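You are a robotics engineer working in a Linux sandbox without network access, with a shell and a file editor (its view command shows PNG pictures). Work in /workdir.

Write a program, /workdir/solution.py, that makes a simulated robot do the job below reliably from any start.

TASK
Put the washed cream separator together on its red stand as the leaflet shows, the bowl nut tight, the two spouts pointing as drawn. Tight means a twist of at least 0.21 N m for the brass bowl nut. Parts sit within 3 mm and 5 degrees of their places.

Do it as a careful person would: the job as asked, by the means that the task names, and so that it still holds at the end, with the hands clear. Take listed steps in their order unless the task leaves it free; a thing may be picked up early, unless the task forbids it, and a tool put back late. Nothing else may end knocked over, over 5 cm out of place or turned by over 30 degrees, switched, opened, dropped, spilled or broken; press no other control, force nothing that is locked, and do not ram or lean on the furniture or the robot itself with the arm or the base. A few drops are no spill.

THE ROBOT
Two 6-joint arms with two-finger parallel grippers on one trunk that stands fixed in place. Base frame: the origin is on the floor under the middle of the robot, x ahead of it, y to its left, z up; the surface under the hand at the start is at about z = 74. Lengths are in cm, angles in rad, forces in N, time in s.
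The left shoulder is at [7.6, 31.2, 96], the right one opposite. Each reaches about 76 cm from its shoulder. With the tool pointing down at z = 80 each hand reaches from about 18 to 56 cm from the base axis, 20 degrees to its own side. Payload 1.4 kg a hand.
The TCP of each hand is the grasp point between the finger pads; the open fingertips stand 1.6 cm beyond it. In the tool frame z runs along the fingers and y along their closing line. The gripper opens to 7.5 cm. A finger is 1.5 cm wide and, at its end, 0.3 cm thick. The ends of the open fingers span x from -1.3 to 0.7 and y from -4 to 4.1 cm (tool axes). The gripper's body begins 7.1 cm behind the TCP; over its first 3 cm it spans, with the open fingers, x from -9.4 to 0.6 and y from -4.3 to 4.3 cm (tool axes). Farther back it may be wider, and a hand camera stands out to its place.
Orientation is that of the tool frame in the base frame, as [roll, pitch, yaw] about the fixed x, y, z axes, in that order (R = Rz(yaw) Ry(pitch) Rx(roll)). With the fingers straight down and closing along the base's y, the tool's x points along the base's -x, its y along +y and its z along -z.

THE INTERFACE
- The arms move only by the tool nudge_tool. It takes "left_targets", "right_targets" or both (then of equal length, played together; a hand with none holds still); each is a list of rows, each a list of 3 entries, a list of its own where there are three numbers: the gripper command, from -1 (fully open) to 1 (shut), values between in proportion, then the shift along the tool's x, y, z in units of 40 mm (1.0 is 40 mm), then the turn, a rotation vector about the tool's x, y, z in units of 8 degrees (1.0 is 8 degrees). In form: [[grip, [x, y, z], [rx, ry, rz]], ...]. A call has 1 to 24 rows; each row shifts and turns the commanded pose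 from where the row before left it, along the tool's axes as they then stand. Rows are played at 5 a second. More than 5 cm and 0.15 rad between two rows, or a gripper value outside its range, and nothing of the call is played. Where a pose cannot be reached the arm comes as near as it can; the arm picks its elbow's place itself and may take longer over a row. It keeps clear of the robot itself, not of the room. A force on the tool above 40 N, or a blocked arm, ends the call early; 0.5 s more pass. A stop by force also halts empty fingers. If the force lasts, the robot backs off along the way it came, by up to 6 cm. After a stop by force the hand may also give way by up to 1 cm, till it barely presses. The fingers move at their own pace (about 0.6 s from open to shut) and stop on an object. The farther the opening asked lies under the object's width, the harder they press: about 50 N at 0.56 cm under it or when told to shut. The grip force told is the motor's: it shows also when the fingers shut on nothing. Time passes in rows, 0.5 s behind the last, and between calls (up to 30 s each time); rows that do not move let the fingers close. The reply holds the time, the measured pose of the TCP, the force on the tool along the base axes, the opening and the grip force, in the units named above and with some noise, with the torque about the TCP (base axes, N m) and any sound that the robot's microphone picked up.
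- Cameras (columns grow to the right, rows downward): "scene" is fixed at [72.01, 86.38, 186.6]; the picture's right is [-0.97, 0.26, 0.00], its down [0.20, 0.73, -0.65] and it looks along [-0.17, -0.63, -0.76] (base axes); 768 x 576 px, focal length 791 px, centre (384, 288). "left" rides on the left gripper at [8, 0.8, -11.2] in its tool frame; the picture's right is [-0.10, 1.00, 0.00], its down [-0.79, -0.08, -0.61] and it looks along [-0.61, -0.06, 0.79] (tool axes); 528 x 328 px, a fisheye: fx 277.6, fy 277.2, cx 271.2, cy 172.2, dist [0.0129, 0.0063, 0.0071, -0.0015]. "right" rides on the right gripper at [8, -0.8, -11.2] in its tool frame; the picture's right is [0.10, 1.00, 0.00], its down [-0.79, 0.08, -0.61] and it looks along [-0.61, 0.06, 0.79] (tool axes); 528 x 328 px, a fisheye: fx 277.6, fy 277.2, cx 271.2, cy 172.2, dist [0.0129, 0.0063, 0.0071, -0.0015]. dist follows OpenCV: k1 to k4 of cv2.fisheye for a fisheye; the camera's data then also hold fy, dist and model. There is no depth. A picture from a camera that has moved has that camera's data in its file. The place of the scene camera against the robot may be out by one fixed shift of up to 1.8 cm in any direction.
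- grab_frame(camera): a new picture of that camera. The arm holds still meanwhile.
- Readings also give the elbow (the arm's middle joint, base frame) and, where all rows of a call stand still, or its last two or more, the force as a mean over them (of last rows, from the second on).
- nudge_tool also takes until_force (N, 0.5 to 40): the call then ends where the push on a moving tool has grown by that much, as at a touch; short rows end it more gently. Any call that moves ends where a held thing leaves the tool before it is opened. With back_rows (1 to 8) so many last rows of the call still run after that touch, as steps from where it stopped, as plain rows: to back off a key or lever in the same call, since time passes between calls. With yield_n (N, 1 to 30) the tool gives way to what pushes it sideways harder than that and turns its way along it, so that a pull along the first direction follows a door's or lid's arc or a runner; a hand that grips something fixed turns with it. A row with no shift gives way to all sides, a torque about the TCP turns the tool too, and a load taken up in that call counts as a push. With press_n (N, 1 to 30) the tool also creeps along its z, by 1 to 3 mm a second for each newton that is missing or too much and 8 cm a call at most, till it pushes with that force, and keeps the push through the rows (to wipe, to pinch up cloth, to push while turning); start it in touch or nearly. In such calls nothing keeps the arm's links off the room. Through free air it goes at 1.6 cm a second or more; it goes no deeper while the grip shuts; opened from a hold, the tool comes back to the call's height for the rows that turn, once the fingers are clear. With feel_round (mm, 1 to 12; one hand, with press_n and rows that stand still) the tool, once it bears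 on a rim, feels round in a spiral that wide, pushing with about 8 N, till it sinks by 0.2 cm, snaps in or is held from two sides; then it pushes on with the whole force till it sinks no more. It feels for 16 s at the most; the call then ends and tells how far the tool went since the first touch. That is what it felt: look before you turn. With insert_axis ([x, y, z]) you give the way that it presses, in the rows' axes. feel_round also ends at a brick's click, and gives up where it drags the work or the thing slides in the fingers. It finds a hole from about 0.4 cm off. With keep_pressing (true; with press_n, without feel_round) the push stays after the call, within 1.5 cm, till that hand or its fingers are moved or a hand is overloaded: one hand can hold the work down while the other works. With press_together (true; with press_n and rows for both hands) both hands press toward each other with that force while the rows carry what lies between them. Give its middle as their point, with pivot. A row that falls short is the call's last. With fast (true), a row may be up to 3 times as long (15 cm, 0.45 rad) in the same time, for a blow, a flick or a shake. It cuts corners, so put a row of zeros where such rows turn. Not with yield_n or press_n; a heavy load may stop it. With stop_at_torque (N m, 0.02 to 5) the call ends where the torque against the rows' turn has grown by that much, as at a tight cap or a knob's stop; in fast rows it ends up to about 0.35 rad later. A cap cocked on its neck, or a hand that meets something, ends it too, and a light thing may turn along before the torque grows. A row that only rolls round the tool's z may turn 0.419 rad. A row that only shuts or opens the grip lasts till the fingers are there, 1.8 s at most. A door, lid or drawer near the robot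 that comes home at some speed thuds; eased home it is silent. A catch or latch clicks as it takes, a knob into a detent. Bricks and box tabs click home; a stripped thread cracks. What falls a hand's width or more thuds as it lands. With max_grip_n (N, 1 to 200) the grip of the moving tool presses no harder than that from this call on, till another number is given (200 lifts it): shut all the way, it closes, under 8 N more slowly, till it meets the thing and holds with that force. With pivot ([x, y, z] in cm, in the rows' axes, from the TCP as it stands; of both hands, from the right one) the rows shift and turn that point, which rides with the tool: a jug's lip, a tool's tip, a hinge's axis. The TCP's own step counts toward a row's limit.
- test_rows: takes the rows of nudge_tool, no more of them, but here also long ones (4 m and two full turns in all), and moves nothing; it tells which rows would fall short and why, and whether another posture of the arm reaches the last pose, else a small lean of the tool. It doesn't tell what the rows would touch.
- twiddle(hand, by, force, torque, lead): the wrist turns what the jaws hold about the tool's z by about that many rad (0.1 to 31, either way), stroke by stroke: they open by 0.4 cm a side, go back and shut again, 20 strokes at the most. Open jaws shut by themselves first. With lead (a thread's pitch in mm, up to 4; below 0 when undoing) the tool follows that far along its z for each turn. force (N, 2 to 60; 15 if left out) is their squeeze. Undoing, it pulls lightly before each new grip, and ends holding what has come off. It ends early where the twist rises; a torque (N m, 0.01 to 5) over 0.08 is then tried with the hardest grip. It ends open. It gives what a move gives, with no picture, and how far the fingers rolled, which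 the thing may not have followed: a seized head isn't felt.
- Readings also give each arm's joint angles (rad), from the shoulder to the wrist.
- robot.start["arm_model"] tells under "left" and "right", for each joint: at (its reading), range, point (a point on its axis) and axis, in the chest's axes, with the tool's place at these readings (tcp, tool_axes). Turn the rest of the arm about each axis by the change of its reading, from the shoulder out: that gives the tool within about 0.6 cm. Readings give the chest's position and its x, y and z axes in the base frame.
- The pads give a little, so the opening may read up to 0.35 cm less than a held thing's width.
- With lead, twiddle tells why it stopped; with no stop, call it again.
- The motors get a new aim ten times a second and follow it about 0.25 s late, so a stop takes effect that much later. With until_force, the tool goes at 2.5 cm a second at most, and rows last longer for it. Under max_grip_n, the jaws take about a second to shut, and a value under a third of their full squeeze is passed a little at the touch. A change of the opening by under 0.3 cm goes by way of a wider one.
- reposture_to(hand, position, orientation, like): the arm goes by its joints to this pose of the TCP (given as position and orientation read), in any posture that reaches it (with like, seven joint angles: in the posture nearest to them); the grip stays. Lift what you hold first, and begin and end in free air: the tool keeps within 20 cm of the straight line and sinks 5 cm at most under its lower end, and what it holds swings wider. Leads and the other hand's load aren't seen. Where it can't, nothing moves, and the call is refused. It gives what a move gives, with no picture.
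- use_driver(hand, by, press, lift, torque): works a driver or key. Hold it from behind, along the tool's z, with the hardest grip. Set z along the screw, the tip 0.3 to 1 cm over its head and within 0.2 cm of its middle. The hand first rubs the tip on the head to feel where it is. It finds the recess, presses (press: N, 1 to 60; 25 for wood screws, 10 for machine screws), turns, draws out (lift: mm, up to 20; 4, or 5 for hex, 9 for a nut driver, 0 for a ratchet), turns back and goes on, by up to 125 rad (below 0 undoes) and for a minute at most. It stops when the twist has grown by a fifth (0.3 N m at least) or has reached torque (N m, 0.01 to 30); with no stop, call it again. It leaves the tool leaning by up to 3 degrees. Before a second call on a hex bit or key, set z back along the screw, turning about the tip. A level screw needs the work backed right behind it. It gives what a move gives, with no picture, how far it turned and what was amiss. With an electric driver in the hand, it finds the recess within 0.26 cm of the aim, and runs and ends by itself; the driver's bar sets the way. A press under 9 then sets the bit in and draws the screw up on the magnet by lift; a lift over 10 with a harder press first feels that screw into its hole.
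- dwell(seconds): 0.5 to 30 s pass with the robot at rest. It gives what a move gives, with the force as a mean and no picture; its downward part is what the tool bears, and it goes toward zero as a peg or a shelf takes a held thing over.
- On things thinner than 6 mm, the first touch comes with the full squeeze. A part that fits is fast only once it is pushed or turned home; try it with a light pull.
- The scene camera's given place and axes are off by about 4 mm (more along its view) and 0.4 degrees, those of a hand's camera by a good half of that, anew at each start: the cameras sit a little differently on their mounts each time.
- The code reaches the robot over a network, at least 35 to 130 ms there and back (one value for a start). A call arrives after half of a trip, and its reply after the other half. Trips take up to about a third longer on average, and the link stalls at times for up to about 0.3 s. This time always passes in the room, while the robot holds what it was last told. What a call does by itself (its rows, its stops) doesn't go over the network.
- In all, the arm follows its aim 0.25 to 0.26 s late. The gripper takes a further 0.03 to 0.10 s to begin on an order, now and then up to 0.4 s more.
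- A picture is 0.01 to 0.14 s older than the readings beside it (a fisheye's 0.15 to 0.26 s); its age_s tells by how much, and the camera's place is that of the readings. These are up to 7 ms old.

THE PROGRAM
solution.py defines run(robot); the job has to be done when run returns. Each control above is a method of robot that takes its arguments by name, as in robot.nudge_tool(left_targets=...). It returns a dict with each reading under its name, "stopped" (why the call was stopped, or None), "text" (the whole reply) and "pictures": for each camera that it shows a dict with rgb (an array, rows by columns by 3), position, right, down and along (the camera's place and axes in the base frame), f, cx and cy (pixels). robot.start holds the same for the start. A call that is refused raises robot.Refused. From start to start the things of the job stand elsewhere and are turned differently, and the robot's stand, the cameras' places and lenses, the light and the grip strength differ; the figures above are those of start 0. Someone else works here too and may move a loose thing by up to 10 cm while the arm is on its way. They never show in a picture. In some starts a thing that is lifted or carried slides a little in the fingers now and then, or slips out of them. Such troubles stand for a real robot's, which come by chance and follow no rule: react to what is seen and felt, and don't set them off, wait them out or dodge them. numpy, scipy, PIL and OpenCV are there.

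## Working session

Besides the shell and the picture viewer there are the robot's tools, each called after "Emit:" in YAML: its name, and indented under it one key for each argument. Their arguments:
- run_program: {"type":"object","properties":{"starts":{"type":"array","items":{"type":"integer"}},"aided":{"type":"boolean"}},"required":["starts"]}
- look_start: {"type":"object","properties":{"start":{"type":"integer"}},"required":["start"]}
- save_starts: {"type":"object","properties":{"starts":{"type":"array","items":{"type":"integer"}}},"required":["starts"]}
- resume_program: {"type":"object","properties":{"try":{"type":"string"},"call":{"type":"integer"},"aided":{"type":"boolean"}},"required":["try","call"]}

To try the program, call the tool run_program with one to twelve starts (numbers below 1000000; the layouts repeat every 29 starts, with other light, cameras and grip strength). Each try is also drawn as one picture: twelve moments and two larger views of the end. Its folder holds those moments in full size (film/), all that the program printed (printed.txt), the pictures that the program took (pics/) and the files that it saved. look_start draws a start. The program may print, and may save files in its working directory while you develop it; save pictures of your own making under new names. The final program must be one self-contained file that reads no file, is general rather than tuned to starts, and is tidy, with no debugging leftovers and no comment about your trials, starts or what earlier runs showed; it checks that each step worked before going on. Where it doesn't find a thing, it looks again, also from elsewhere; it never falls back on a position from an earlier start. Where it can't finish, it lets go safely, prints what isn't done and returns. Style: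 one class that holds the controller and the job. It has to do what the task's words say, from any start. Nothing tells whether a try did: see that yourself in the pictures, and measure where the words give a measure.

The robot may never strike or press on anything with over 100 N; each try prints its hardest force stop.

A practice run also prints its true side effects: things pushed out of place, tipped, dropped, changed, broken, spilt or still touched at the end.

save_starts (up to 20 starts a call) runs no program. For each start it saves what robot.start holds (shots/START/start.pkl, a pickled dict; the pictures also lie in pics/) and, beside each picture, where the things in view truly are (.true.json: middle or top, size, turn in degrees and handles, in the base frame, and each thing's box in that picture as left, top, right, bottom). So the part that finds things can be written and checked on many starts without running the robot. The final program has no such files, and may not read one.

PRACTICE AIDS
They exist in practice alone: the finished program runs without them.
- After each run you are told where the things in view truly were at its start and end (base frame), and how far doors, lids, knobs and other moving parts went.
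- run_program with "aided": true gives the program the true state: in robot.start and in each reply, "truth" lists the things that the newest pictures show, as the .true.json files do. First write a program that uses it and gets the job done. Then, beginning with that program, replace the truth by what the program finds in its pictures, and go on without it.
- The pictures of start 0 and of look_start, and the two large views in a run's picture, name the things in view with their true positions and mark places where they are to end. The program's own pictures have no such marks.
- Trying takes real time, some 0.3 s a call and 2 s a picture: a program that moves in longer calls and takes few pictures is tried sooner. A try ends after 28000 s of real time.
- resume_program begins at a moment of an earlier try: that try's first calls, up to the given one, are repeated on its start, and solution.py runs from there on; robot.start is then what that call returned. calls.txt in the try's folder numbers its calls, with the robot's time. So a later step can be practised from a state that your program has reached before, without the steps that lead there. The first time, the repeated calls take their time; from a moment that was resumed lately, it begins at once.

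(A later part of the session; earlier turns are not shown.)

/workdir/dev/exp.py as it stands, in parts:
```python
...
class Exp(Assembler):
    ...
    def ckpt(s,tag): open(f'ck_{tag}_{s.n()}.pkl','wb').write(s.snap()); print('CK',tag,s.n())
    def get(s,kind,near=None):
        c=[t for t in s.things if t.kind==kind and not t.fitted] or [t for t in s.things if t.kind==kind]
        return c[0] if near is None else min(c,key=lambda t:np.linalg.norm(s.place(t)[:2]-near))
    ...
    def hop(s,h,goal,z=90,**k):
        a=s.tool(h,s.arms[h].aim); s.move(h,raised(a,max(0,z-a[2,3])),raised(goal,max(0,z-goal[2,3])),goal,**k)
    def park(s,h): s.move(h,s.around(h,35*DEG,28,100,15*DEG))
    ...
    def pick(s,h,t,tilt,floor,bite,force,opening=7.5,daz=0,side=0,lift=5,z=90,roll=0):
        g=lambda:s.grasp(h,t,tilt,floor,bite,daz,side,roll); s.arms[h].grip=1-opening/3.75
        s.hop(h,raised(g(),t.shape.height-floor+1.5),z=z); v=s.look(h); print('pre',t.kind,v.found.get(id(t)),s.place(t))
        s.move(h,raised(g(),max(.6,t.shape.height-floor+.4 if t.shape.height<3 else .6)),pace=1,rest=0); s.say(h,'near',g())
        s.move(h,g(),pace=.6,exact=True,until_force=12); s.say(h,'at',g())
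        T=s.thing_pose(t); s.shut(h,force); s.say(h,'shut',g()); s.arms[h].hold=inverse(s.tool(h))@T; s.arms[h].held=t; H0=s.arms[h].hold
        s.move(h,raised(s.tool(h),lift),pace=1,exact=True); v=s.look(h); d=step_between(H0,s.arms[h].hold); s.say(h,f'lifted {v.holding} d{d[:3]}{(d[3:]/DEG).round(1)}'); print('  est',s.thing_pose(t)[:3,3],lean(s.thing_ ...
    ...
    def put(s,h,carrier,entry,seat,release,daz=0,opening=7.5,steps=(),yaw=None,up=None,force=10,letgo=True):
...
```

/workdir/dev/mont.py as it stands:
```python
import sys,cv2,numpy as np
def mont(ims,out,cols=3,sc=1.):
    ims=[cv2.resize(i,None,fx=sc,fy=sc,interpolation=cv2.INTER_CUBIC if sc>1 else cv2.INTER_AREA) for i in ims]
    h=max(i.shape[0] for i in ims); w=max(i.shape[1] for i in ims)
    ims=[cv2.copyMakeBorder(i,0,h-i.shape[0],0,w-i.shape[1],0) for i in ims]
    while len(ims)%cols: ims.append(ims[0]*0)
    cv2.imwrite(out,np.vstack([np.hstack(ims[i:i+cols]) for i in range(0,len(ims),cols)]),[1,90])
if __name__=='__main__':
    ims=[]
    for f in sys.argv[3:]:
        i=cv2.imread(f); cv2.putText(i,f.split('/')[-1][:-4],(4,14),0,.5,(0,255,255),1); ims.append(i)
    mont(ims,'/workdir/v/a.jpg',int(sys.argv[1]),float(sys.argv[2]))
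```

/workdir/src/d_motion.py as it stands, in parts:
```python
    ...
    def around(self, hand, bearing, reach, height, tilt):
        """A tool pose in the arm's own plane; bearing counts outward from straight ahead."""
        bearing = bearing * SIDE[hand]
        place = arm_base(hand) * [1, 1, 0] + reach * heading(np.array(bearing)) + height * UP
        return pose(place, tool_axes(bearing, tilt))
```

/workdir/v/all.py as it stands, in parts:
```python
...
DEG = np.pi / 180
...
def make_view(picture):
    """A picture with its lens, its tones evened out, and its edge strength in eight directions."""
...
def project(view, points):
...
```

```bash
cd /workdir; cat dev/lib.py dev/exp.py dev/mk.py dev/j1.py
```

```text
import pickle,json,glob,sys,time,os
sys.path.insert(0,'/workdir/dev')
from mont import mont
for f in sorted(glob.glob('/workdir/src/[a-f]_*.py')): pass
exec(compile(''.join(open(f).read() for f in sorted(glob.glob('/workdir/src/[a-m]_*.py'))),'/workdir/v/all.py','exec'))
open('/workdir/v/all.py','w').write(''.join(open(f).read() for f in sorted(glob.glob('/workdir/src/[a-m]_*.py'))))
np.set_printoptions(suppress=True,linewidth=200,precision=2)
NAMES={'bowl base':'base','black sealing ring':'ring','disc holder':'holder','bowl hood':'hood','white milk spout':'white spout','yellow cream spout':'yellow spout','blue float chamber':'chamber','orange float':'float','milk tank':'tank'}
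def truth_list(T):
    out=[]
    for t in T:
        p=np.array(t['centre'][:2]+t['foot_top_z'][:1]); a=np.radians(t['yaw'])
        if 'spout' in t['name']: p-=2.85*heading(a)
        out.append((NAMES.get(t['name'],t['name']),p,a))
    return out
def shot_truth(s):
    out=[]
    for f in glob.glob(f'/workdir/shots/{s}/pics/*.true.json'):
        for t in truth_list(json.load(open(f))['things']):
            if not any(o[0]==t[0] and np.linalg.norm(o[1]-t[1])<1 for o in out): out.append(t)
    return out
def overlay(A,view,sc=2,gam=.7,things=None):
    im=cv2.resize((255*(view.rgb[...,::-1]/255.)**gam).astype(np.uint8),None,fx=sc,fy=sc,interpolation=cv2.INTER_CUBIC)
    for t in things or A.things:
        P,_=A.tracer(view,t.shape,t)(A.thing_pose(t))
        for u in np.round((project(view,P)+.5)*sc-.5).astype(int): im[u[1],u[0]]=(255,0,255)
    return im

import pickle, time, base64, os
np.set_printoptions(suppress=True,linewidth=200,precision=2)
NAMES={'bowl base':'base','black sealing ring':'ring','disc holder':'holder','bowl hood':'hood','white milk spout':'white spout','yellow cream spout':'yellow spout','blue float chamber':'chamber','orange float':'float','milk tank':'tank'}
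def truth_list(T):
    out=[]
    for t in (T['things'] if isinstance(T,dict) else T):
        p=np.array(t['centre'][:2]+t['foot_top_z'][:1]); a=np.radians(t['yaw'])
        if 'spout' in t['name']: p-=2.85*heading(a)
        out.append((NAMES.get(t['name'],t['name']),p,a,t))
    return out
class Rec:
    def __init__(s,r): s.r=r; s.start=r.start; s.log=[('start',{},r.start,None)]; s.Refused=r.Refused; s.A=None; s.n0=0
    def __getattr__(s,n):
        def f(**k):
            snap=s.A.snap() if n=='grab_frame' and s.A else None
            r=getattr(s.r,n)(**k); s.log.append((n,k,r,snap)); return r
        return f
class Exp(Assembler):
    def snap(s): return pickle.dumps({k:v for k,v in s.__dict__.items() if k not in('robot','last_fit')and k!='readings'}|{'readings':{k:v for k,v in s.readings.items() if k!='pictures'}})
    def n(s): return s.robot.n0+len(s.robot.log)-1
    def ckpt(s,tag): open(f'ck_{tag}_{s.n()}.pkl','wb').write(s.snap()); print('CK',tag,s.n())
    def get(s,kind,near=None):
        c=[t for t in s.things if t.kind==kind and not t.fitted] or [t for t in s.things if t.kind==kind]
        return c[0] if near is None else min(c,key=lambda t:np.linalg.norm(s.place(t)[:2]-near))
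    def say(s,h,tag,goal=None):
        r=s.readings; e='' if goal is None else s.miss(h,goal)
        print(s.n(),tag,'z%.2f'%s.tool(h)[2,3],'' if goal is None else f'miss{e[:3]}{(e[3:]/DEG).round(1)}','F',r[h+'_wrist_force'],'w',r[h+'_width'],r[h+'_grip_force'],*[l[:90] for l in r['text'].split('\n') if not l.startswith(('left_','right_','chest','time','left j','right j','stops so'))])
    def at(s,h,p,tilt,daz=0):
        p=np.array(p,float); return pose(p,tool_axes(azimuth(p-arm_base(h))+daz*DEG,tilt*DEG))
    def hop(s,h,goal,z=90,**k):
        a=s.tool(h,s.arms[h].aim); s.move(h,raised(a,max(0,z-a[2,3])),raised(goal,max(0,z-goal[2,3])),goal,**k)
    def park(s,h): s.move(h,s.around(h,35*DEG,28,100,15*DEG))
    def truth(s,kind):
        for n,k,r,_ in s.robot.log[::-1]:
            if n=='grab_frame': return [(p.round(2).tolist(),t['tilt'],t['yaw']) for kk,p,a,t in truth_list(r['truth']) if kk==kind and (kind!='silver disc' or np.linalg.norm(p[:2]-s.place(s.get('stand'))[:2])<5)]
    def setup(s,extra):
        seen=[]
        for k,p,a,_ in truth_list(s.robot.start['truth'])+extra:
            if not any(o[0]==k and np.linalg.norm(o[1]-p)<1 for o in seen): seen.append((k,p)); s.add_thing(k,np.array(p,float),[.05,.05,.02] if _ else [.3,.3,.02]).yaw=a
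        for h in HANDS:
            v=s.take_view(h,s.robot.start['pictures'][h]); s.find_fingers(v); P0=s.spread.copy()
            for it in range(2):
                s.spread=P0.copy()
                for t in sorted(s.things,key=lambda t:-t.shape.radius): s.sight(v,t)
    def grasp(s,h,t,tilt,floor,bite,daz=0,side=0,roll=0):
        p=s.place(t); b=azimuth(p-arm_base(h))+daz*DEG; th=tilt*DEG
        T=pose(p+side*heading(b+np.pi/2)+floor*UP,spin(roll*DEG*heading(b))@tool_axes(b,th))
        return pose(spin(roll*DEG*heading(b))@((1.6*np.cos(th)+.6*np.sin(th))*UP-(bite*np.sin(th)-.1*np.cos(th))*heading(b)))@T
    def pick(s,h,t,tilt,floor,bite,force,opening=7.5,daz=0,side=0,lift=5,z=90,roll=0):
        g=lambda:s.grasp(h,t,tilt,floor,bite,daz,side,roll); s.arms[h].grip=1-opening/3.75
        s.hop(h,raised(g(),t.shape.height-floor+1.5),z=z); v=s.look(h); print('pre',t.kind,v.found.get(id(t)),s.place(t))
        s.move(h,raised(g(),max(.6,t.shape.height-floor+.4 if t.shape.height<3 else .6)),pace=1,rest=0); s.say(h,'near',g())
        s.move(h,g(),pace=.6,exact=True,until_force=12); s.say(h,'at',g())
        T=s.thing_pose(t); s.shut(h,force); s.say(h,'shut',g()); s.arms[h].hold=inverse(s.tool(h))@T; s.arms[h].held=t; H0=s.arms[h].hold
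        s.move(h,raised(s.tool(h),lift),pace=1,exact=True); v=s.look(h); d=step_between(H0,s.arms[h].hold); s.say(h,f'lifted {v.holding} d{d[:3]}{(d[3:]/DEG).round(1)}'); print('  est',s.thing_pose(t)[:3,3],lean(s.thing_pose(t))/DEG,'true',s.truth(t.kind))
    def goal(s,h,p,yaw=None):
        T=s.thing_pose(s.arms[h].held); R=T[:3,:3]; w=np.cross(R[:,2],UP); R=spin(unit(w)*lean(T))@R
        if yaw is not None: R=spin(wrap(yaw-azimuth(R[:,0]))*UP)@R
        return pose(p,R)@inverse(s.arms[h].hold)
    def put(s,h,carrier,entry,seat,release,daz=0,opening=7.5,steps=(),yaw=None,up=None,force=10,letgo=True):
        t=s.arms[h].held; P=lambda z:np.r_[s.place(carrier)[:2],TABLE+z]
        g=s.goal(h,P(entry+2),yaw)
        if yaw is None: w=wrap(azimuth(P(0)-arm_base(h))+daz*DEG-azimuth(g[:3,1])+np.pi/2); g=pose(P(0),spin(w*UP))@pose(-P(0))@g
        s.hop(h,g,z=g[2,3]+1); H0=s.arms[h].hold; v=s.look(h); d=step_between(H0,s.arms[h].hold); print('hover',v.holding,d[:3],(d[3:]/DEG).round(1),'est',s.thing_pose(t)[:3,3],'true',s.truth(t.kind),'axis',P(0)[:2])
        for z in (entry+.9,entry+.25): g=s.goal(h,P(z),yaw); s.move(h,g,pace=.6,exact=True); s.say(h,'down',g)
        for z in (*steps,release):
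            g=s.goal(h,P(z),yaw); ok=s.move(h,g,pace=.4,exact=z==(*steps,release)[0],until_force=force); s.say(h,f'in {z}',g)
            if not ok: break
        v=s.look(h); print(' held',v.holding,s.thing_pose(t)[:3,3],round(lean(s.thing_pose(t))/DEG,1),'true',s.truth(t.kind))
        if not letgo: return
        T=s.thing_pose(t); s.open_to(h,opening); s.arms[h].held=None; s.set_place(t,P(seat),[.1,.1,.3],carrier); t.fitted=True; t.yaw=azimuth(T[:3,0])
        s.move(h,raised(s.tool(h),up or max(3,entry-release+1)),pace=1.5,exact=True); v=s.look(h); print(' placed',t.kind,v.found.get(id(t)),s.place(t)-P(0),'true',s.truth(t.kind))
def run(robot):
    R=Rec(robot)
    if CK:
        A=Exp.__new__(Exp); A.__dict__.update(pickle.loads(base64.b64decode(CK))); A.robot=R; R.n0=CKN
        for t in A.things: t.shape=SHAPES[t.kind]
    else: A=Exp(R)
    R.A=A
    try: job(A)
    finally: pickle.dump(R.log,open('log.pkl','wb'))
import sys,glob,base64
s=''.join(open(f).read() for f in sorted(glob.glob('/workdir/src/[a-m]_*.py')))+open('/workdir/dev/exp.py').read()+open(sys.argv[1]).read()
if len(sys.argv)>2:
    f=glob.glob(sys.argv[2])[0]; n=int(f[:-4].split('_')[-1]); print(f,'call',n); s+=f"\nCK={base64.b64encode(open(f,'rb').read())!r}\nCKN={n}\n"
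else: s+="\nCK=None\n"
open('/workdir/solution.py','w').write(s); compile(s,'s','exec')
def job(A):
    A.setup([('stand',np.array([48.01,2.92,74]),0,None),('nut',np.array([35.45,-12.9,74]),0,None),('plug',np.array([39.28,15.85,78.1]),0,None)])
    st=A.get('stand')
    A.park('right')
    for h in HANDS:
        for p,t,d in (((40,4,93),22,0),((48,3,90),40,0)): A.hop(h,A.at(h,p,t,d),z=95,rest=3); A.look(h)
        if h=='left': A.hop(h,A.around(h,0,30,98,20*DEG),z=95); A.park(h)
    A.ckpt('cal'); h='right'
    base=A.get('base'); A.pick(h,base,30,2.5,.3,20,opening=5,z=92)
    A.put(h,st,8.8,7.8,7.7,steps=(8.4,),opening=5,up=8)
    A.ckpt('base')
    A.pick(h,A.get('ring'),30,-.05,1.3,10,z=95)
    A.put(h,base,16.6,8.6,8.8,steps=(12,9.5))
    A.ckpt('ring')
    A.pick(h,A.get('holder'),30,2.0,.6,10,opening=5,z=95)
    A.put(h,base,16.6,8.95,9.0,steps=(14.5,12,10),opening=5)
    A.ckpt('holder')
```

View /workdir/start0/pics/000_scene.png

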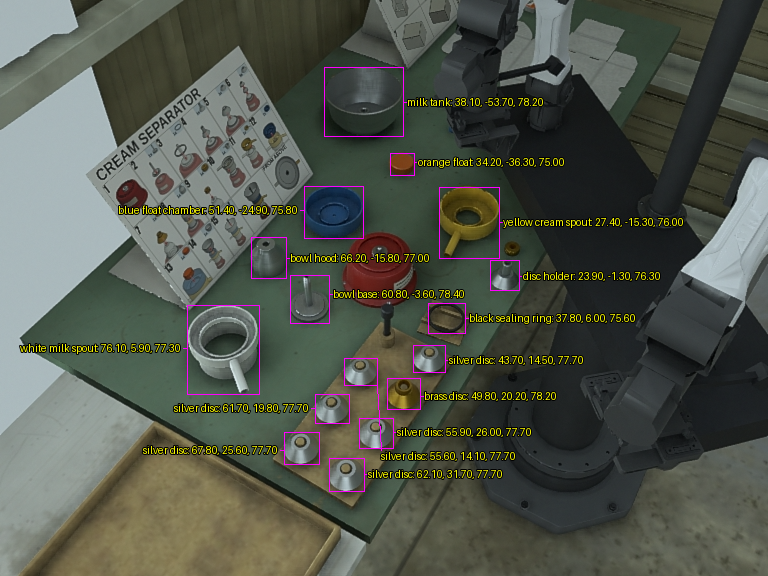

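```bash
cd /workdir; ls runs/011_start5 runs/011_start5/pics | head -80; cat runs/011_start5/printed.txt | tail -50; cat shots/5/pics/*scene.true.json | head -c 2500
```

```text
runs/011_start5:
calls.txt
ck_base_28.pkl
ck_cal_11.pkl
ck_holder_65.pkl
ck_ring_46.pkl
film
film.png
log.pkl
pics
printed.txt
solution.py

runs/011_start5/pics:
000_left.json
000_left.png
000_right.json
000_right.png
000_scene.json
000_scene.png
004_left.json
004_left.png
007_left.json
007_left.png
012_right.json
012_right.png
015_right.json
015_right.png
017_right.json
017_right.png
024_right.json
024_right.png
026_right.json
026_right.png
032_right.json
032_right.png
036_right.json
036_right.png
039_right.json
039_right.png
045_right.json
045_right.png
047_right.json
047_right.png
055_right.json
055_right.png
059_right.json
059_right.png
061_right.json
061_right.png
068_right.json
068_right.png
071_right.json
071_right.png
079_right.json
079_right.png
083_right.json
083_right.png
CK cal 11
pre base True [ 48.2  -12.86  74.01]
14 near z78.98 miss[ 0.05 -0.08 -0.78][-0.1 -0.   0.1] F [-0.8, 0.0, 2.4] w 4.99 0.1
15 at z78.11 miss[-0.12  0.02  0.09][-0.  -0.1  0.2] F [-0.2, -0.2, 1.5] w 4.99 0.1
16 shut z78.08 miss[-0.18  0.05  0.12][ 0.  -0.1 -0. ] F [0.0, 0.9, -0.4] w 1.15 20.7
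18 lifted True d[-0.01 -0.11  0.03][ 0.2 -0.3 -0.2] z82.65  F [0.0, 0.0, -3.6] w 1.15 20.8
  est [ 47.79 -13.03  78.56] 0.43957858929855653 true [([47.8, -13.0, 78.4], 1, 62.0)]
hover True [ 0.01  0.01 -0.02] [-0.1  0.2  0.1] est [47.92  3.11 85.04] true [([48.0, 3.1, 84.9], 1, 78.0)] axis [48.06  3.01]
21 down z87.36 miss[0.04 0.25 0.41][ 0.3 -0.4  0.1] F [6.2, 5.2, -1.2] w 1.15 20.9
22 down z87.22 miss[-0.01  0.04 -0.1 ][ 0.2 -0.1 -0.1] F [2.5, 1.8, 0.1] w 1.15 20.9
23 in 8.4 z86.44 miss[ 0.17 -0.08  0.03][-0.2  0.  -0.2] F [3.3, 2.2, -0.6] w 1.15 20.7
24 in 7.7 z85.93 miss[ 0.08  0.12 -0.16][-0.2 -0.1  0.1] F [-3.8, -0.8, 1.2] w 1.15 20.6
 held True [47.91  2.92 81.88] 0.3 true [([48.0, 2.9, 81.8], 0, 77.0)]
 placed base True [-0.11 -0.06  7.87] true [([48.0, 2.9, 81.8], 0, 77.0)]
CK base 28
pre ring True [31.84  5.79 75.39]
31 near z78.10 miss[ 0.18  0.22 -1.08][ 0.  -0.1 -0.6] F [0.4, -1.6, 2.2] w 7.48 0.0
32 at z77.11 miss[-0.12 -0.02 -0.09][0.1 0.1 0.2] F [-0.7, -0.7, 1.6] w 7.48 0.0
33 shut z77.05 miss[-0.14 -0.12 -0.02][-0.1  0.1  0.4] F [2.1, 1.8, 1.2] w 6.52 12.1
35 lifted True d[ 0.02 -0.01 -0.08][-0.1  0.4  0.1] z81.67  F [0.4, -0.8, -2.5] w 6.52 11.0
  est [31.81  5.88 80.06] 0.2740856822835075 true [([31.9, 5.8, 80.0], 0, -80.0)]
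hover True [-0.05  0.03  0.1 ] [ 0.1 -0.5 -0.1] est [48.16  2.99 92.67] true [([48.2, 2.9, 92.6], 0, -96.0)] axis [47.97  2.93]
38 down z93.02 miss[0.   0.   0.14][ 0.1 -0.1  0. ] F [4.9, 3.1, 0.4] w 6.52 11.8
39 down z92.40 miss[0.06 0.07 0.11][ 0.2 -0.2  0. ] F [5.2, 4.0, 0.8] w 6.52 12.0
40 in 12 z87.98 miss[ 0.06 -0.08 -0.32][-0.   0.1 -0.1] F [-0.8, 0.1, 1.8] w 6.52 12.3
41 in 9.5 z85.36 miss[-0.04  0.05 -0.19][-0.   0.1  0.1] F [-0.3, -0.1, 1.0] w 6.52 11.9
42 in 8.8 z84.62 miss[-0.04  0.01 -0.15][0.1 0.  0.1] F [-1.7, -0.6, 1.5] w 6.52 12.0
 held True [48.05  3.03 82.94] 0.5 true [([47.9, 2.9, 83.0], 0, -96.0)]
 placed ring True [-0.03  0.1   8.54] true [([47.9, 2.9, 82.6], 0, -96.0)]
CK ring 46
pre holder True [32.79 -5.79 74.  ]
49 near z78.40 miss[ 0.14 -0.12 -0.71][ 0.1 -0.2 -0.1] F [0.8, -0.5, -0.2] w 5.22 0.1
50 at z77.58 miss[-0.04  0.08  0.11][-0.1 -0.   0.2] F [-3.1, -2.0, 1.1] w 5.2 0.1
51 shut z77.59 miss[-0.05  0.03  0.1 ][-0.2  0.   0.2] F [-0.3, 0.2, 0.1] w 1.73 11.1
53 lifted True d[ 0.01 -0.01 -0.03][ 0.   0.6 -0. ] z82.38  F [0.9, 0.1, -2.0] w 1.73 11.4
  est [32.75 -5.98 78.81] 0.7095119544489896 true [([32.8, -6.0, 78.8], 0, 18.0)]
hover True [-0.01 -0.01  0.01] [ 0.  -0.2 -0. ] est [47.85  3.19 93.  ] true [([47.9, 3.2, 92.9], 1, 15.0)] axis [47.94  2.9 ]
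56 down z94.91 miss[-0.01  0.02  0.15][ 0.2 -0.   0.3] F [-7.9, -5.0, -2.7] w 1.73 10.8
57 down z94.10 miss[-0.02  0.08  0.32][-0.  -0.3  0. ] F [6.1, 4.8, 1.7] w 1.73 10.5
58 in 14.5 z92.31 miss[ 0.08 -0.03 -0.24][-0.1 -0.2 -0.1] F [3.0, 1.7, 0.7] w 1.73 10.6
59 in 12 z89.63 miss[ 0.05 -0.14 -0.07][-0.  -0.1 -0.1] F [-5.3, -3.7, -1.5] w 1.73 11.0
60 in 10 z87.66 miss[ 0.13 -0.14 -0.1 ][ 0.  -0.2 -0.1] F [0.3, 0.1, 2.2] w 1.73 10.7
61 in 9.0 z86.65 miss[ 0.12 -0.17 -0.09][ 0.  -0.2  0. ] F [-7.2, -4.6, 1.3] w 1.73 10.7
 held True [47.71  2.72 83.21] 0.5 true [([48.0, 2.9, 83.0], 0, 15.0)]
 placed holder True [-0.01 -0.04  9.19] true [([48.0, 2.9, 83.0], 0, 15.0)]
CK holder 65
{"time_s": 0.0, "things": [{"name": "bowl base", "centre": [48.2, -12.8, 78.4], "size": [7.0, 7.0, 8.8], "yaw": 62.0, "tilt": 0, "foot_top_z": [74.0, 82.8], "box": [368, 207, 406, 260]}, {"name": "black sealing ring", "centre": [31.8, 5.8, 75.6], "size": [6.6, 6.6, 0.5], "yaw": -80.0, "tilt": 0, "foot_top_z": [75.4, 75.9], "box": [437, 307, 480, 336]}, {"name": "disc holder", "centre": [32.8, -5.8, 76.3], "size": [5.4, 5.4, 4.6], "yaw": 18.0, "tilt": 0, "foot_top_z": [74.0, 78.6], "box": [448, 260, 480, 295]}, {"name": "silver disc", "centre": [30.4, 40.9, 77.7], "size": [5.4, 5.4, 1.8], "yaw": -89.0, "tilt": 0, "foot_top_z": [76.8, 78.6], "box": [396, 496, 445, 540]}, {"name": "silver disc", "centre": [30.5, 32.5, 77.7], "size": [5.4, 5.4, 1.8], "yaw": -89.0, "tilt": 0, "foot_top_z": [76.8, 78.6], "box": [411, 437, 456, 475]}, {"name": "silver disc", "centre": [30.9, 15.7, 77.7], "size": [5.4, 5.4, 1.8], "yaw": -89.0, "tilt": 0, "foot_top_z": [76.8, 78.6], "box": [435, 344, 474, 374]}, {"name": "silver disc", "centre": [38.8, 41.1, 77.7], "size": [5.4, 5.4, 1.8], "yaw": -89.0, "tilt": 0, "foot_top_z":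 [76.8, 78.6], "box": [323, 481, 371, 524]}, {"name": "silver disc", "centre": [38.9, 32.7, 77.7], "size": [5.4, 5.4, 1.8], "yaw": -89.0, "tilt": 0, "foot_top_z": [76.8, 78.6], "box": [344, 424, 388, 461]}, {"name": "silver disc", "centre": [39.1, 24.3, 77.7], "size": [5.4, 5.4, 1.8], "yaw": -89.0, "tilt": 0, "foot_top_z": [76.8, 78.6], "box": [362, 376, 403, 409]}, {"name": "brass disc", "centre": [30.7, 24.1, 78.2], "size": [5.4, 5.4, 2.8], "yaw": -89.0, "tilt": 0, "foot_top_z": [76.8, 79.6], "box": [424, 383, 466, 421]}, {"name": "bowl hood", "centre": [60.6, 5.4, 77.0], "size": [6.4, 6.4, 6.0], "yaw": -150.0, "tilt": 0, "foot_top_z": [74.0, 80.0], "box": [265, 264, 306, 312]}, {"name": "white milk spout", "centre": [54.9, 28.0, 77.3], "size": [17.3, 11.6, 6.6], "yaw": 89.0, "tilt": 0, "foot_top_z": [74.0, 80.6], "box": [223, 328, 311, 434]}, {"name": "yellow cream spout", "centre": [38.1, -32.6, 76.0], "size": [17.3, 11.6, 4.0], "yaw": 10.0, "tilt": 0, "foot_top_z": [74.0, 78.0], "box": [416, 192, 500, 216]}, {"name": "blue float chamber", "centre": [62.6, -13.6, 75.8], "size": [11.6, 11.6, 3.6], "yaw": 77.0, "tilt": 0, "foot_top_z": [74.0, 77.6], "box": [282, 206, 345, 253]}, {"name": "orange float", "centre": [52.9, -26.3, 75.0], "size": [5.2, 5.2, 2.0], "yaw": -127.0, "tilt": 0, "foot_top_z": [74.0, 76.0], "box": [368, 196, 394, 217]}, {"name": "milk t
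```

```bash
cd /workdir/dev; cat > j2.py <<'E'
def job(A):
    st=A.get('stand'); base=A.get('base')
    A.hop('right',A.around('right',0,30,98,20*DEG),z=95); A.park('right'); h='left'
    for i in range(7):
        t=A.get('silver disc' if i<6 else 'brass disc')
        A.pick(h,t,28,-.45,.9,8,opening=7.2,z=95,lift=4)
        seat=9.0+.3*(i+1)
        A.put(h,base,16.6,seat,seat+.6,steps=(14.5,12.5),opening=7)
        A.ckpt(f'd{i}')
E
python mk.py j2.py '../runs/011_start5/ck_holder_*.pkl'
```

```text
../runs/011_start5/ck_holder_65.pkl call 65
```

Emit:
resume_program:
  try: "011_start5"
  call: 65
  aided: true

```text
start 5: the program ran to its end; ended at 344 s after 125 calls; force stops 0; side effects: none; picture: runs/012_start5/film.png
truly, at the start (base frame, cm): bowl base middle [48.2, -12.8, 78.4], turned 62.0 degrees; black sealing ring middle [31.8, 5.8, 75.6], turned -80.0 degrees; disc holder middle [32.8, -5.8, 76.3], turned 18.0 degrees; silver disc middle [30.4, 40.9, 77.7], turned -89.0 degrees; silver disc middle [30.5, 32.5, 77.7], turned -89.0 degrees; silver disc middle [30.9, 15.7, 77.7], turned -89.0 degrees; silver disc middle [38.8, 41.1, 77.7], turned -89.0 degrees; silver disc middle [38.9, 32.7, 77.7], turned -89.0 degrees; silver disc middle [39.1, 24.3, 77.7], turned -89.0 degrees; brass disc middle [30.7, 24.1, 78.2], turned -89.0 degrees; bowl hood middle [60.6, 5.4, 77.0], turned -150.0 degrees; white milk spout middle [54.9, 28.0, 77.3], turned 89.0 degrees; yellow cream spout middle [38.1, -32.6, 76.0], turned 10.0 degrees; blue float chamber middle [62.6, -13.6, 75.8], turned 77.0 degrees; orange float middle [52.9, -26.3, 75.0], turned -127.0 degrees; milk tank middle [70.0, -33.3, 78.2], turned -8.0 degrees
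truly, at the end (base frame, cm): bowl base middle [48.0, 3.0, 86.2], turned 78.0 degrees; black sealing ring middle [47.9, 3.0, 82.8], turned -96.0 degrees; disc holder middle [47.9, 3.0, 85.3], turned 15.0 degrees; silver disc middle [30.4, 41.2, 77.7], turned -90.0 degrees; silver disc middle [30.6, 32.6, 77.7], turned -88.0 degrees; silver disc middle [47.9, 3.0, 84.3], turned -90.0 degrees; silver disc middle [47.9, 3.0, 84.7], turned -140.0 degrees; silver disc middle [47.9, 3.0, 85.0], turned -125.0 degrees; silver disc middle [47.9, 3.0, 85.4], turned -112.0 degrees; brass disc middle [47.9, 2.9, 86.3], turned -100.0 degrees; bowl hood middle [60.6, 5.4, 77.0], turned -150.0 degrees; white milk spout middle [54.9, 28.0, 77.3], turned 89.0 degrees; yellow cream spout middle [38.1, -32.6, 76.0], turned 10.0 degrees; blue float chamber middle [62.6, -13.6, 75.8], turned 77.0 degrees; orange float middle [52.9, -26.3, 75.0], turned -127.0 degrees; milk tank middle [70.0, -33.3, 78.2], turned -8.0 degrees
 0, -125.0)]
hover True [0.02 0.03 0.01] [ 0.2  0.4 -0.2] est [47.95  3.16 92.83] true [([47.9, 3.0, 83.4], 0, -90.0), ([47.9, 3.0, 83.8], 0, -140.0), ([47.9, 3.0, 84.2], 0, -125.0), ([47.9, 3.1, 92.6], 1, -111.0)] axis [47.99  2.97]
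164 down z92.29 miss[0.17 0.13 0.27][ 0.  -0.2  0.4] F [6.9, -2.9, 0.5] w 5.23 7.0
165 down z92.04 miss[ 0.06 -0.02 -0.13][ 0.1 -0.1 -0.2] F [4.3, -3.0, 0.2] w 5.23 7.3
166 in 14.5 z89.75 miss[ 0.06 -0.14 -0.19][0.3 0.3 0. ] F [0.2, -0.3, 1.5] w 5.23 6.5
167 in 12.5 z87.82 miss[ 0.26 -0.26 -0.26][-0.3 -0.6 -0.1] F [-1.5, 0.7, 1.0] w 5.23 7.6
168 in 11.4 z86.74 miss[ 0.09 -0.11 -0.28][-0.1 -0.1  0. ] F [-0.2, -0.8, 1.3] w 5.23 7.3
 held True [47.86  3.01 85.58] 0.5 true [([47.9, 3.0, 83.4], 0, -90.0), ([47.9, 3.0, 83.8], 0, -140.0), ([47.9, 3.0, 84.2], 0, -125.0), ([47.8, 3.0, 85.5], 1, -112.0)]
 placed silver disc True [-0.11  0.   10.66] true [([47.9, 3.0, 83.4], 0, -90.0), ([47.9, 3.0, 83.8], 0, -140.0), ([47.9, 3.0, 84.2], 0, -125.0), ([47.9, 3.0, 84.6], 0, -112.0)]
CK d5 172
pre brass disc True [30.67 24.16 76.81]
175 near z82.12 miss[ 0.2  -0.48 -4.06][-0.5 -0.7 -0.1] F [-1.9, 0.6, 0.2] w 7.03 0.0
176 at z79.49 miss[ 0.29 -0.05 -1.43][-0.4 -0.6  0.4] F [-0.7, 0.0, -0.1] w 7.03 0.0 left hand out of reach, approached as far as the arm can: row 6 (row 6: the arm would meet stopped in row 6 (left hand): the force on the tool changed by as much as was asked (hand 
177 shut z79.56 miss[ 0.18  0.01 -1.5 ][-0.2 -0.3  0.6] F [-2.0, 1.0, 4.3] w 3.5 6.6
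179 lifted True d[ 0.47 -0.18  0.44][0.8 3.6 0.1] z80.50  F [0.5, 0.4, 2.2] w 2.38 0.0 stopped in row 3 (left hand): the held thing left the tool; the commanded pose is now the 
  est [30.34 24.11 77.15] 3.682859870890905 true [([30.9, 24.0, 76.8], 0, -82.0)]
hover True [-0.37  0.14  0.52] [-0.5 -3.3 -0. ] est [48.44  2.93 92.19] true [([48.4, 2.9, 91.8], 3, -100.0)] axis [47.99  2.98]
182 down z95.25 miss[-0.2   0.09 -0.11][-0.   0.4  0.2] F [-3.5, 2.1, -1.5] w 2.28 10.5
183 down z94.29 miss[ 0.12 -0.04  0.2 ][-0.3 -0.2  0.1] F [6.1, -3.2, 1.5] w 2.28 9.7
184 in 14.5 z92.44 miss[ 0.06 -0.14 -0.3 ][ 0.1 -0.  -0.1] F [0.8, -1.3, 1.6] w 2.28 10.3
185 in 12.5 z90.14 miss[ 0.12 -0.09  0.  ][ 0.  -0.2  0.1] F [-0.5, 0.8, 1.3] w 2.28 10.1
186 in 11.7 z89.36 miss[ 0.08  0.03 -0.02][-0.3 -0.2  0. ] F [-0.4, 0.8, 1.8] w 2.28 10.2
 held True [47.95  2.9  85.61] 0.5 true [([47.9, 2.9, 85.5], 0, -100.0)]
 placed brass disc True [-0.05 -0.07 10.97] true [([47.9, 2.9, 84.9], 0, -100.0)]
CK d6 190
```

```bash
cd /workdir; cut -c1-260 runs/012_start5/printed.txt | head -70; ls runs/012_start5
```

```text
pre silver disc True [30.37 40.94 76.81]
70 near z80.89 miss[-0.08  0.14 -2.84][ 0.3 -0.   0.2] F [-0.5, 0.7, 1.8] w 7.21 0.0
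71 at z79.05 miss[ 0.45 -0.11 -1.  ][-0.3 -1.4 -0.7] F [0.5, -0.9, 5.6] w 7.21 0.0 stopped in row 5 (left hand): the force on the tool changed by as much as was asked (hand 
72 shut z79.08 miss[ 0.38 -0.14 -1.03][-0.1 -1.4 -0.8] F [-3.6, -2.3, 10.5] w 4.1 7.9
74 lifted False d[0. 0. 0.][0. 0. 0.] z80.37  F [-0.3, -0.1, 1.5] w 2.94 0.1 stopped in row 3 (left hand): the held thing left the tool; the commanded pose is now the 
  est [30.34 40.9  78.1 ] 0.2628930952899879 true []
hover False [0. 0. 0.] [0. 0. 0.] est [47.9   2.98 92.63] true [] axis [47.95  2.91]
77 down z93.82 miss[ 0.01 -0.05 -0.05][ 0.1 -0.2  0.1] F [-2.0, 0.3, 0.6] w 0.01 6.0
78 down z93.07 miss[0.1  0.03 0.05][ 0.1 -0.2  0.1] F [0.2, -0.9, 1.8] w 0.01 6.2
79 in 14.5 z92.33 miss[-0.18 -0.03 -1.56][ 0.4  0.5 -0.1] F [-4.3, 2.6, 0.3] w 0.01 6.3 stopped in row 6 (left hand): the force on the tool changed by as much as was asked; the c
 held False [47.99  2.84 90.06] 0.7 true []
 placed silver disc None [0.  0.  9.3] true []
CK d0 83
pre silver disc True [30.51 32.56 76.82]
86 near z81.02 miss[-0.01 -0.23 -2.95][-0.4 -0.7  0.5] F [0.0, 1.2, 2.7] w 7.01 0.0
87 at z79.56 miss[ 0.12 -0.18 -1.5 ][-0.3 -0.8  0.4] F [3.6, 0.4, 0.3] w 7.01 0.0 left hand out of reach, approached as far as the arm can: row 4 (row 4: the arm would meet stopped in row 4 (left hand): the force on the tool changed by as much as was asked (ha
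88 shut z79.66 miss[ 0.04 -0.18 -1.6 ][-0.1 -0.5  0.3] F [-1.3, 0.2, 4.6] w 3.52 5.8
90 lifted True d[ 0.93  0.05 -0.2 ][ 1.2  4.7 -1. ] z80.71  F [-0.6, -0.5, 2.0] w 2.53 0.1 stopped in row 3 (left hand): the held thing left the tool; the commanded pose is now the 
  est [29.68 32.41 77.62] 4.895255650247394 true []
hover False [0. 0. 0.] [0. 0. 0.] est [48.03  3.17 92.62] true [] axis [47.97  2.92]
93 down z94.57 miss[0.17 0.11 0.06][-0.   0.1  0.4] F [4.0, -2.5, 2.0] w 0.0 26.8
94 down z94.06 miss[-0.02  0.01 -0.08][-0.   0.1 -0.2] F [0.9, -1.0, 1.4] w 0.0 26.6
95 in 14.5 z91.71 miss[-0.17  0.17 -0.08][0.1 0.2 0.2] F [-5.3, 1.4, -0.7] w 0.0 26.9
96 in 12.5 z91.39 miss[-0.53  0.29 -1.76][ 0.8  1.3 -0.1] F [1.5, -1.1, -0.6] w 0.0 26.5 stopped in row 4 (left hand): the force on the tool changed by as much as was asked; the c
 held False [48.48  2.48 88.19] 1.5 true []
 placed silver disc None [0.  0.  9.6] true []
CK d1 100
pre silver disc True [30.82 15.74 76.81]
103 near z81.05 miss[ 0.26 -0.3  -2.99][-0.8 -0.5 -0.4] F [-2.1, 0.5, 1.7] w 7.01 0.1
104 at z78.03 miss[ 0.09 -0.01  0.02][ 0.1 -0.4  0.2] F [-1.1, -0.1, 2.3] w 7.01 0.1
105 shut z77.98 miss[ 0.01 -0.02  0.08][ 0.5 -0.2  0.1] F [0.8, -1.3, 0.6] w 5.25 8.1
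107 lifted True d[-0.04 -0.   -0.04][ 0.1 -0.2 -0. ] z81.91  F [1.0, 0.2, -2.5] w 5.25 8.4
  est [30.79 15.76 80.8 ] 0.2875798762568815 true []
hover True [-0.02  0.01 -0.02] [ 0.2  0.2 -0.1] est [47.95  3.4  92.87] true [([48.0, 3.4, 92.7], 1, -91.0)] axis [47.98  2.93]
110 down z92.48 miss[0.18 0.15 0.1 ][-0.1 -0.4  0.7] F [2.8, -0.9, 1.7] w 5.25 8.5
111 down z91.78 miss[0.04 0.06 0.15][ 0.  -0.1 -0.3] F [3.8, -0.7, -0.1] w 5.25 8.1
112 in 14.5 z89.95 miss[-0.04  0.07 -0.37][ 0.2  0.3 -0. ] F [-0.6, 0.3, 0.9] w 5.25 8.4
113 in 12.5 z87.67 miss[ 0.34 -0.12 -0.09][-0.2 -0.3  0. ] F [1.0, -0.4, 0.6] w 5.25 8.2
114 in 10.5 z85.99 miss[-0.11 -0.07 -0.41][-0.4  0.4 -0.3] F [0.2, 0.2, 1.2] w 5.21 6.4
 held False [48.16  2.99 84.93] 0.6 true [([47.9, 3.0, 84.2], 16, -89.0)]
 placed silver disc True [-0.1   0.1   9.54] true [([47.9, 3.0, 83.4], 0, -90.0)]
CK d2 118
pre silver disc True [38.73 41.11 76.82]
121 near z81.26 miss[ 0.37 -0.26 -3.2 ][-0.4 -0.7 -0.5] F [-0.8, 0.0, 2.1] w 7.04 0.0
122 at z77.95 miss[0.07 0.06 0.12][-0.2 -0.2  0.1] F [-0.3, 0.4, 1.6] w 7.04 0.1
123 shut z77.86 miss[-0.04  0.07  0.21][-0.2  0.   0.3] F [-0.4, 0.3, 0.5] w 5.32 5.4
125 lifted True d[-0.1  -0.09  0.02][ 0.1 -0.6  0.1] z81.74  F [0.4, -0.1, -1.9] w 5.32 5.4
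  est [38.68 41.05 80.73] 0.5638721207522825 true [([47.9, 3.0, 83.4], 0, -90.0)]
hover True [ 0.06  0.04 -0.08] [ 0.2  0.7 -0.2] est [47.63  3.07 92.64] true [([47.9, 3.0, 83.4], 0, -90.0), ([47.7, 3.0, 92.4], 1, -140.0)] axis [47.98  2.95]
128 down z92.29 miss[ 0.12 -0.06  0.18][-0.2 -0.5  0.3] F [5.4, -2.7, 0.2] w 5.32 5.5
129 down z91.81 miss[-0.02  0.08  0.01][0.  0.3 0. ] F [4.5, -2.5, 0.2] w 5.32 5.3
130 in 14.5 z89.80 miss[-0.13 -0.02 -0.33][ 0.2  0.3 -0.2] F [-1.1, 0.5, 1.7] w 5.32 5.3
131 in 12.5 z87.55 miss[ 0.33 -0.22 -0.08][-0.5 -0.6  0.1] F [0.6, -0.5, 0.3] w 5.32 4.8
132 in 10.799999999999999 z86.02 miss[ 0.24 -0.16 -0.25][-0.2 -0.2  0. ] F [0.4, -0.8, 1.9] w 5.32 4.8
 held True [47.82  3.08 85.05] 0.6 true [([47.9, 3.0, 83.4], 0, -90.0), ([47.8, 3.0, 84.9], 1, -140.0)]
 placed silver disc True [-0.15  0.08  9.9 ] true [([47.9, 3.0, 83.4], 0, -90.0), ([47.9, 3.0, 83.8], 0, -140.0)]
CK d3 136
pre silver disc True [38.91 32.72 76.82]
139 near z81.07 miss[ 0.48 -0.15 -3.01][-0.4 -0.5 -0.4] F [-0.4, -1.4, 2.6] w 7.02 0.0
140 at z78.14 miss[ 0.04  0.05 -0.08][-0.1 -0.2  0.2] F [-1.3, -0.1, 2.5] w 7.02 0.0
141 shut z78.11 miss[-0.06  0.04 -0.04][-0.2  0.1  0.2] F [0.2, -0.6, 0.4] w 5.29 10.4
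143 lifted True d[-0.09 -0.05 -0.08][-0.2 -0.4  0.2] z81.86  F [-0.1, 0.6, -2.4] w 5.29 10.0
  est [39.13 32.75 80.68] 0.5109804322442211 true [([47.9, 3.0, 83.4], 0, -90.0), ([47.9, 3.0, 83.8], 0, -140.0)]
hover True [ 0.03  0.01 -0.02] [ 0.3  0.5 -0.2] est [47.79  3.1  92.69] true [([47.9, 3.0, 83.4], 0, -90.0), ([47.9, 3.0, 83.8], 0, -140.0), ([47.9, 3.0, 92.5], 1, -126.0)] axis [47.99  2.96]
146 down z92.51 miss[ 0.16 -0.    0.15][0.1 0.  0.2] F [-1.4, 1.6, -0.7] w 5.29 10.6
147 down z92.32 miss[ 0.01  0.01 -0.3 ][ 0.2  0.1 -0. ] F [0.2, 0.1, 2.3] w 5.29 10.2
148 in 14.5 z89.72 miss[-0.12  0.12 -0.05][-0.2 -0.3  0.3] F [0.0, -0.3, 1.5] w 5.29 10.5
149 in 12.5 z87.75 miss[ 0.36 -0.18 -0.08][-0.4 -0.6 -0.1] F [-0.3, 0.4, 1.3] w 5.29 10.4
150 in 11.1 z86.54 miss[ 0.19 -0.09 -0.27][-0.1 -0.1  0. ] F [-0.1, -0.2, 1.7] w 5.29 10.8
 held True [47.89  3.02 85.36] 1.8 true [([47.9, 3.0, 83.4], 0, -90.0), ([47.8, 3.0, 83.8], 0, -140.0), ([47.9, 3.0, 85.2], 2, -126.0)]
calls.txt
ck_d0_83.pkl
ck_d1_100.pkl
ck_d2_118.pkl
ck_d3_136.pkl
ck_d4_154.pkl
ck_d5_172.pkl
ck_d6_190.pkl
film
film.png
log.pkl
pics
printed.txt
solution.py
```

View /workdir/runs/012_start5/film.png

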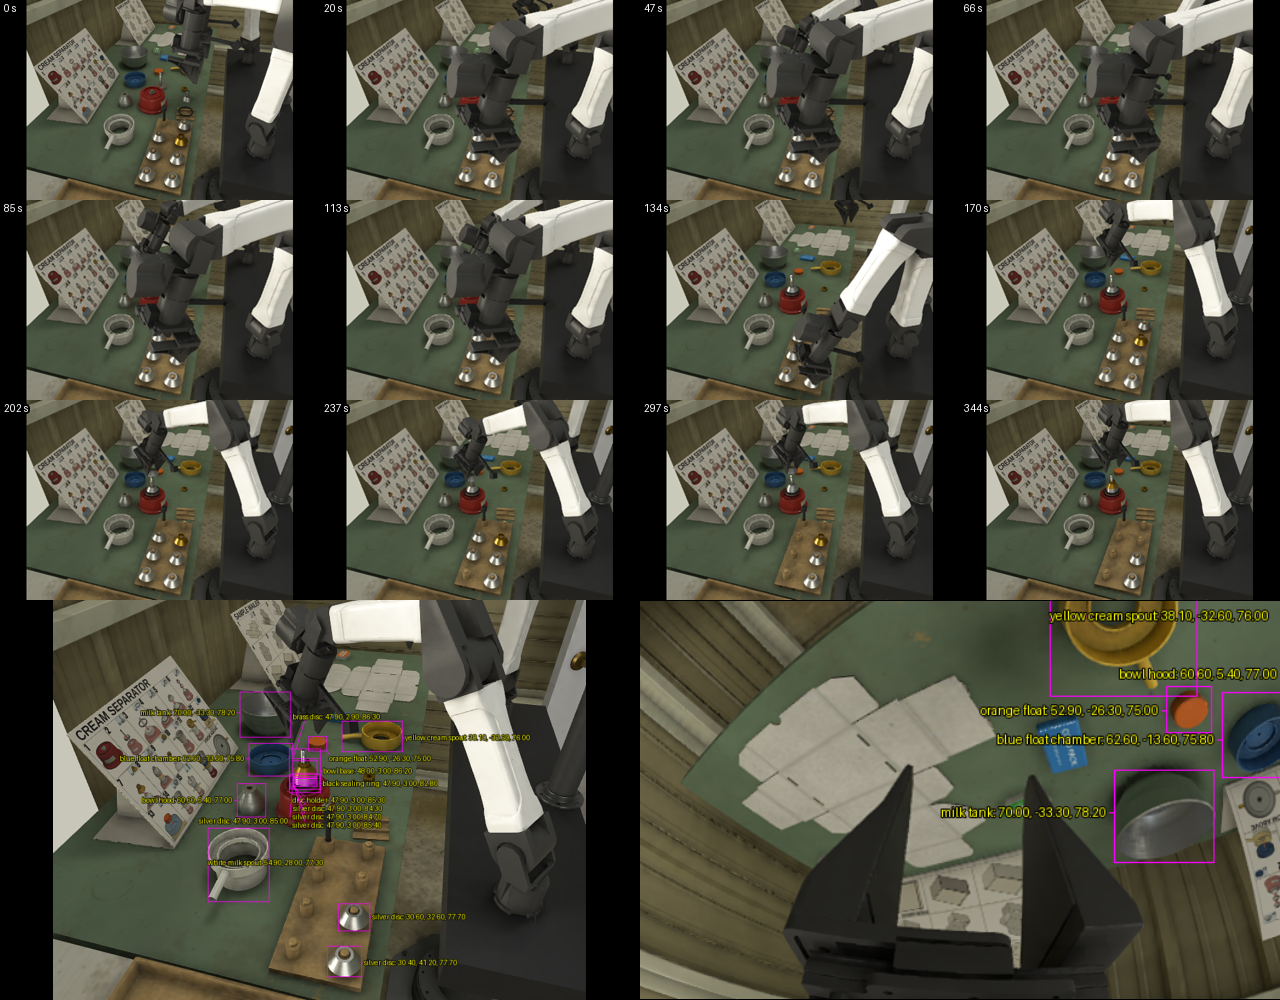

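```bash
cd /workdir/dev; cat > w1.py <<'E'
from lib import *
L=pickle.load(open('../runs/012_start5/log.pkl','rb'))
for i,(n,k,r,_) in enumerate(L):
    if i+65 in (70,71,87,176): print(i+65,r['text'][:1200],'\n')
E
python w1.py
```

```text
70 time_s: 128.1
left_position: [30.56, 39.69, 80.17]
left_orientation: [-3.095, 0.391, -2.669]
left_wrist_force: [-0.5, 0.7, 1.8]
left_ft_torque: [-0.08, 0.04, -0.03]
left_width: 7.21
left_grip_force: 0.0
left_joint angles: [-0.398, 0.072, 0.0, 2.552, 0.127, 1.553, 0.07]
left_elbow: [9.87, 31.45, 122.2]
right_position: [29.59, -45.69, 100.11]
right_orientation: [3.091, 0.264, 2.498]
right_wrist_force: [-1.8, 0.5, -1.6]
right_ft_torque: [0.0, -0.02, -0.01]
right_width: 5.04
right_grip_force: 0.0
right_joint angles: [-0.616, -0.033, 0.0, 1.763, 1.147, 1.527, 0.026]
right_elbow: [6.91, -30.89, 122.35]
left joints allow a turn about the tool's z of: [2.269, -2.094]
chest position: [-0.01, 0.0, 95.99]
chest axes: [[1.0, 0.0, 0.0], [0.0, 1.0, 0.0], [0.0, 0.0, 1.0]] 

71 time_s: 129.8
left_position: [30.02, 39.94, 78.35]
left_orientation: [-3.118, 0.375, -2.664]
left_wrist_force: [0.5, -0.9, 5.6]
left_ft_torque: [-0.14, 0.9, 0.1]
left_width: 7.21
left_grip_force: 0.0
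left_joint angles: [-0.401, 0.14, 0.0, 2.576, 0.051, 1.574, 0.072]
left_elbow: [11.16, 32.38, 122.18]
right_position: [29.59, -45.7, 100.11]
right_orientation: [3.091, 0.264, 2.498]
right_wrist_force: [0.3, 0.4, 0.6]
right_ft_torque: [0.02, -0.01, -0.02]
right_width: 5.04
right_grip_force: 0.1
right_joint angles: [-0.616, -0.033, 0.0, 1.763, 1.147, 1.527, 0.026]
right_elbow: [6.99, -30.79, 122.27]
left joints allow a turn about the tool's z of: [2.269, -2.094]
chest position: [-0.01, 0.0, 95.99]
chest axes: [[1.0, 0.0, 0.0], [0.0, 1.0, 0.0], [0.0, 0.0, 1.0]]
stopped in row 5 (left hand): the force on the tool changed by as much as was asked (hand on the robot's body); the commanded pose now lies on the row's line, as far along as the tool got 

87 time_s: 160.4
left_position: [30.2, 32.2, 78.8]
left_orientation: [-3.101, 0.377, -2.995]
left_wrist_force: [3.6, 0.4, 0.3]
left_ft_torque: [-0.05, 0.44, -0.02]
left_width: 7.01
left_grip_force: 0.0
left_joint angles: [-0.115, 0.063, 0.0, 2.639, 0.063, 1.543, 0.03]
left_elbow: [9.82, 30.36, 122.27]
left hand out of reach, approached as far as the arm can: row 4 (row 4: the arm would meet the robot's body; short by 0.6 cm and 0.0 rad)
right_position: [29.59, -45.69, 100.11]
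right_orientation: [3.091, 0.264, 2.498]
right_wrist_force: [-0.4, -0.3, 1.0]
right_ft_torque: [0.0, 0.0, 0.02]
right_width: 5.04
right_grip_force: 0.0
right_joint angles: [-0.616, -0.033, 0.0, 1.763, 1.147, 1.527, 0.026]
right_elbow: [6.99, -30.79, 122.27]
left joints allow a turn about the tool's z of: [2.269, -2.094]
chest position: [-0.01, 0.0, 95.99]
chest axes: [[1.0, 0.0, 0.0], [0.0, 1.0, 0.0], [0.0, 0.0, 1.0]]
stopped in row 4 (left hand): the force on the tool changed by as much as was asked (hand on the robot's body); the commanded pose now lies on the row's line, as far along as the tool got 

176 time_s: 320.6
left_position: [29.96, 24.51, 78.7]
left_orientation: [-3.09, 0.375, 2.96]
left_wrist_force: [-0.7, 0.0, -0.1]
left_ft_torque: [0.02, 0.03, -0.01]
left_width: 7.03
left_grip_force: 0.0
left_joint angles: [0.192, 0.079, 0.0, 2.628, 0.059, 1.524, 0.009]
left_elbow: [10.01, 29.09, 122.24]
left hand out of reach, approached as far as the arm can: row 6 (row 6: the arm would meet the robot's body; short by 0.6 cm and 0.0 rad)
right_position: [29.58, -45.69, 100.11]
right_orientation: [3.091, 0.264, 2.498]
right_wrist_force: [0.8, -0.1, -0.6]
right_ft_torque: [0.0, -0.01, -0.01]
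right_width: 5.04
right_grip_force: 0.1
right_joint angles: [-0.616, -0.033, 0.0, 1.763, 1.147, 1.527, 0.026]
right_elbow: [6.99, -30.79, 122.27]
left joints allow a turn about the tool's z of: [2.269, -2.094]
chest position: [-0.01, 0.0, 95.99]
chest axes: [[1.0, 0.0, 0.0], [0.0, 1.0, 0.0], [0.0, 0.0, 1.0]]
stopped in row 6 (left hand): the force on the tool changed by as much as was asked (hand on the robot's body); the commanded pose now lies on the row's line, as far along as the tool got 
```

```bash
cd /workdir/dev; cat > w2.py <<'E'
from lib import *
ims=[]
for s in (1,3,7,12):
    S=pickle.load(open(f'../shots/{s}/start.pkl','rb')); v=make_view(S['pictures']['scene'])
    im=(255*(v.rgb[...,::-1]/255.)**.55).astype(np.uint8).copy()
    for z,c in ((96,(0,0,255)),(74,(0,255,255))):
        for x in (0,10,20):
            P=project(v,np.array([[x,y,z] for y in np.arange(-40,41,2.)]))
            for p in P.astype(int): cv2.circle(im,tuple(p),1,c,-1)
    ims.append(im)
cv2.imwrite('../v/a.jpg',np.vstack([np.hstack(ims[:2]),np.hstack(ims[2:])]))
E
python w2.py
```

```text
(no output)
```

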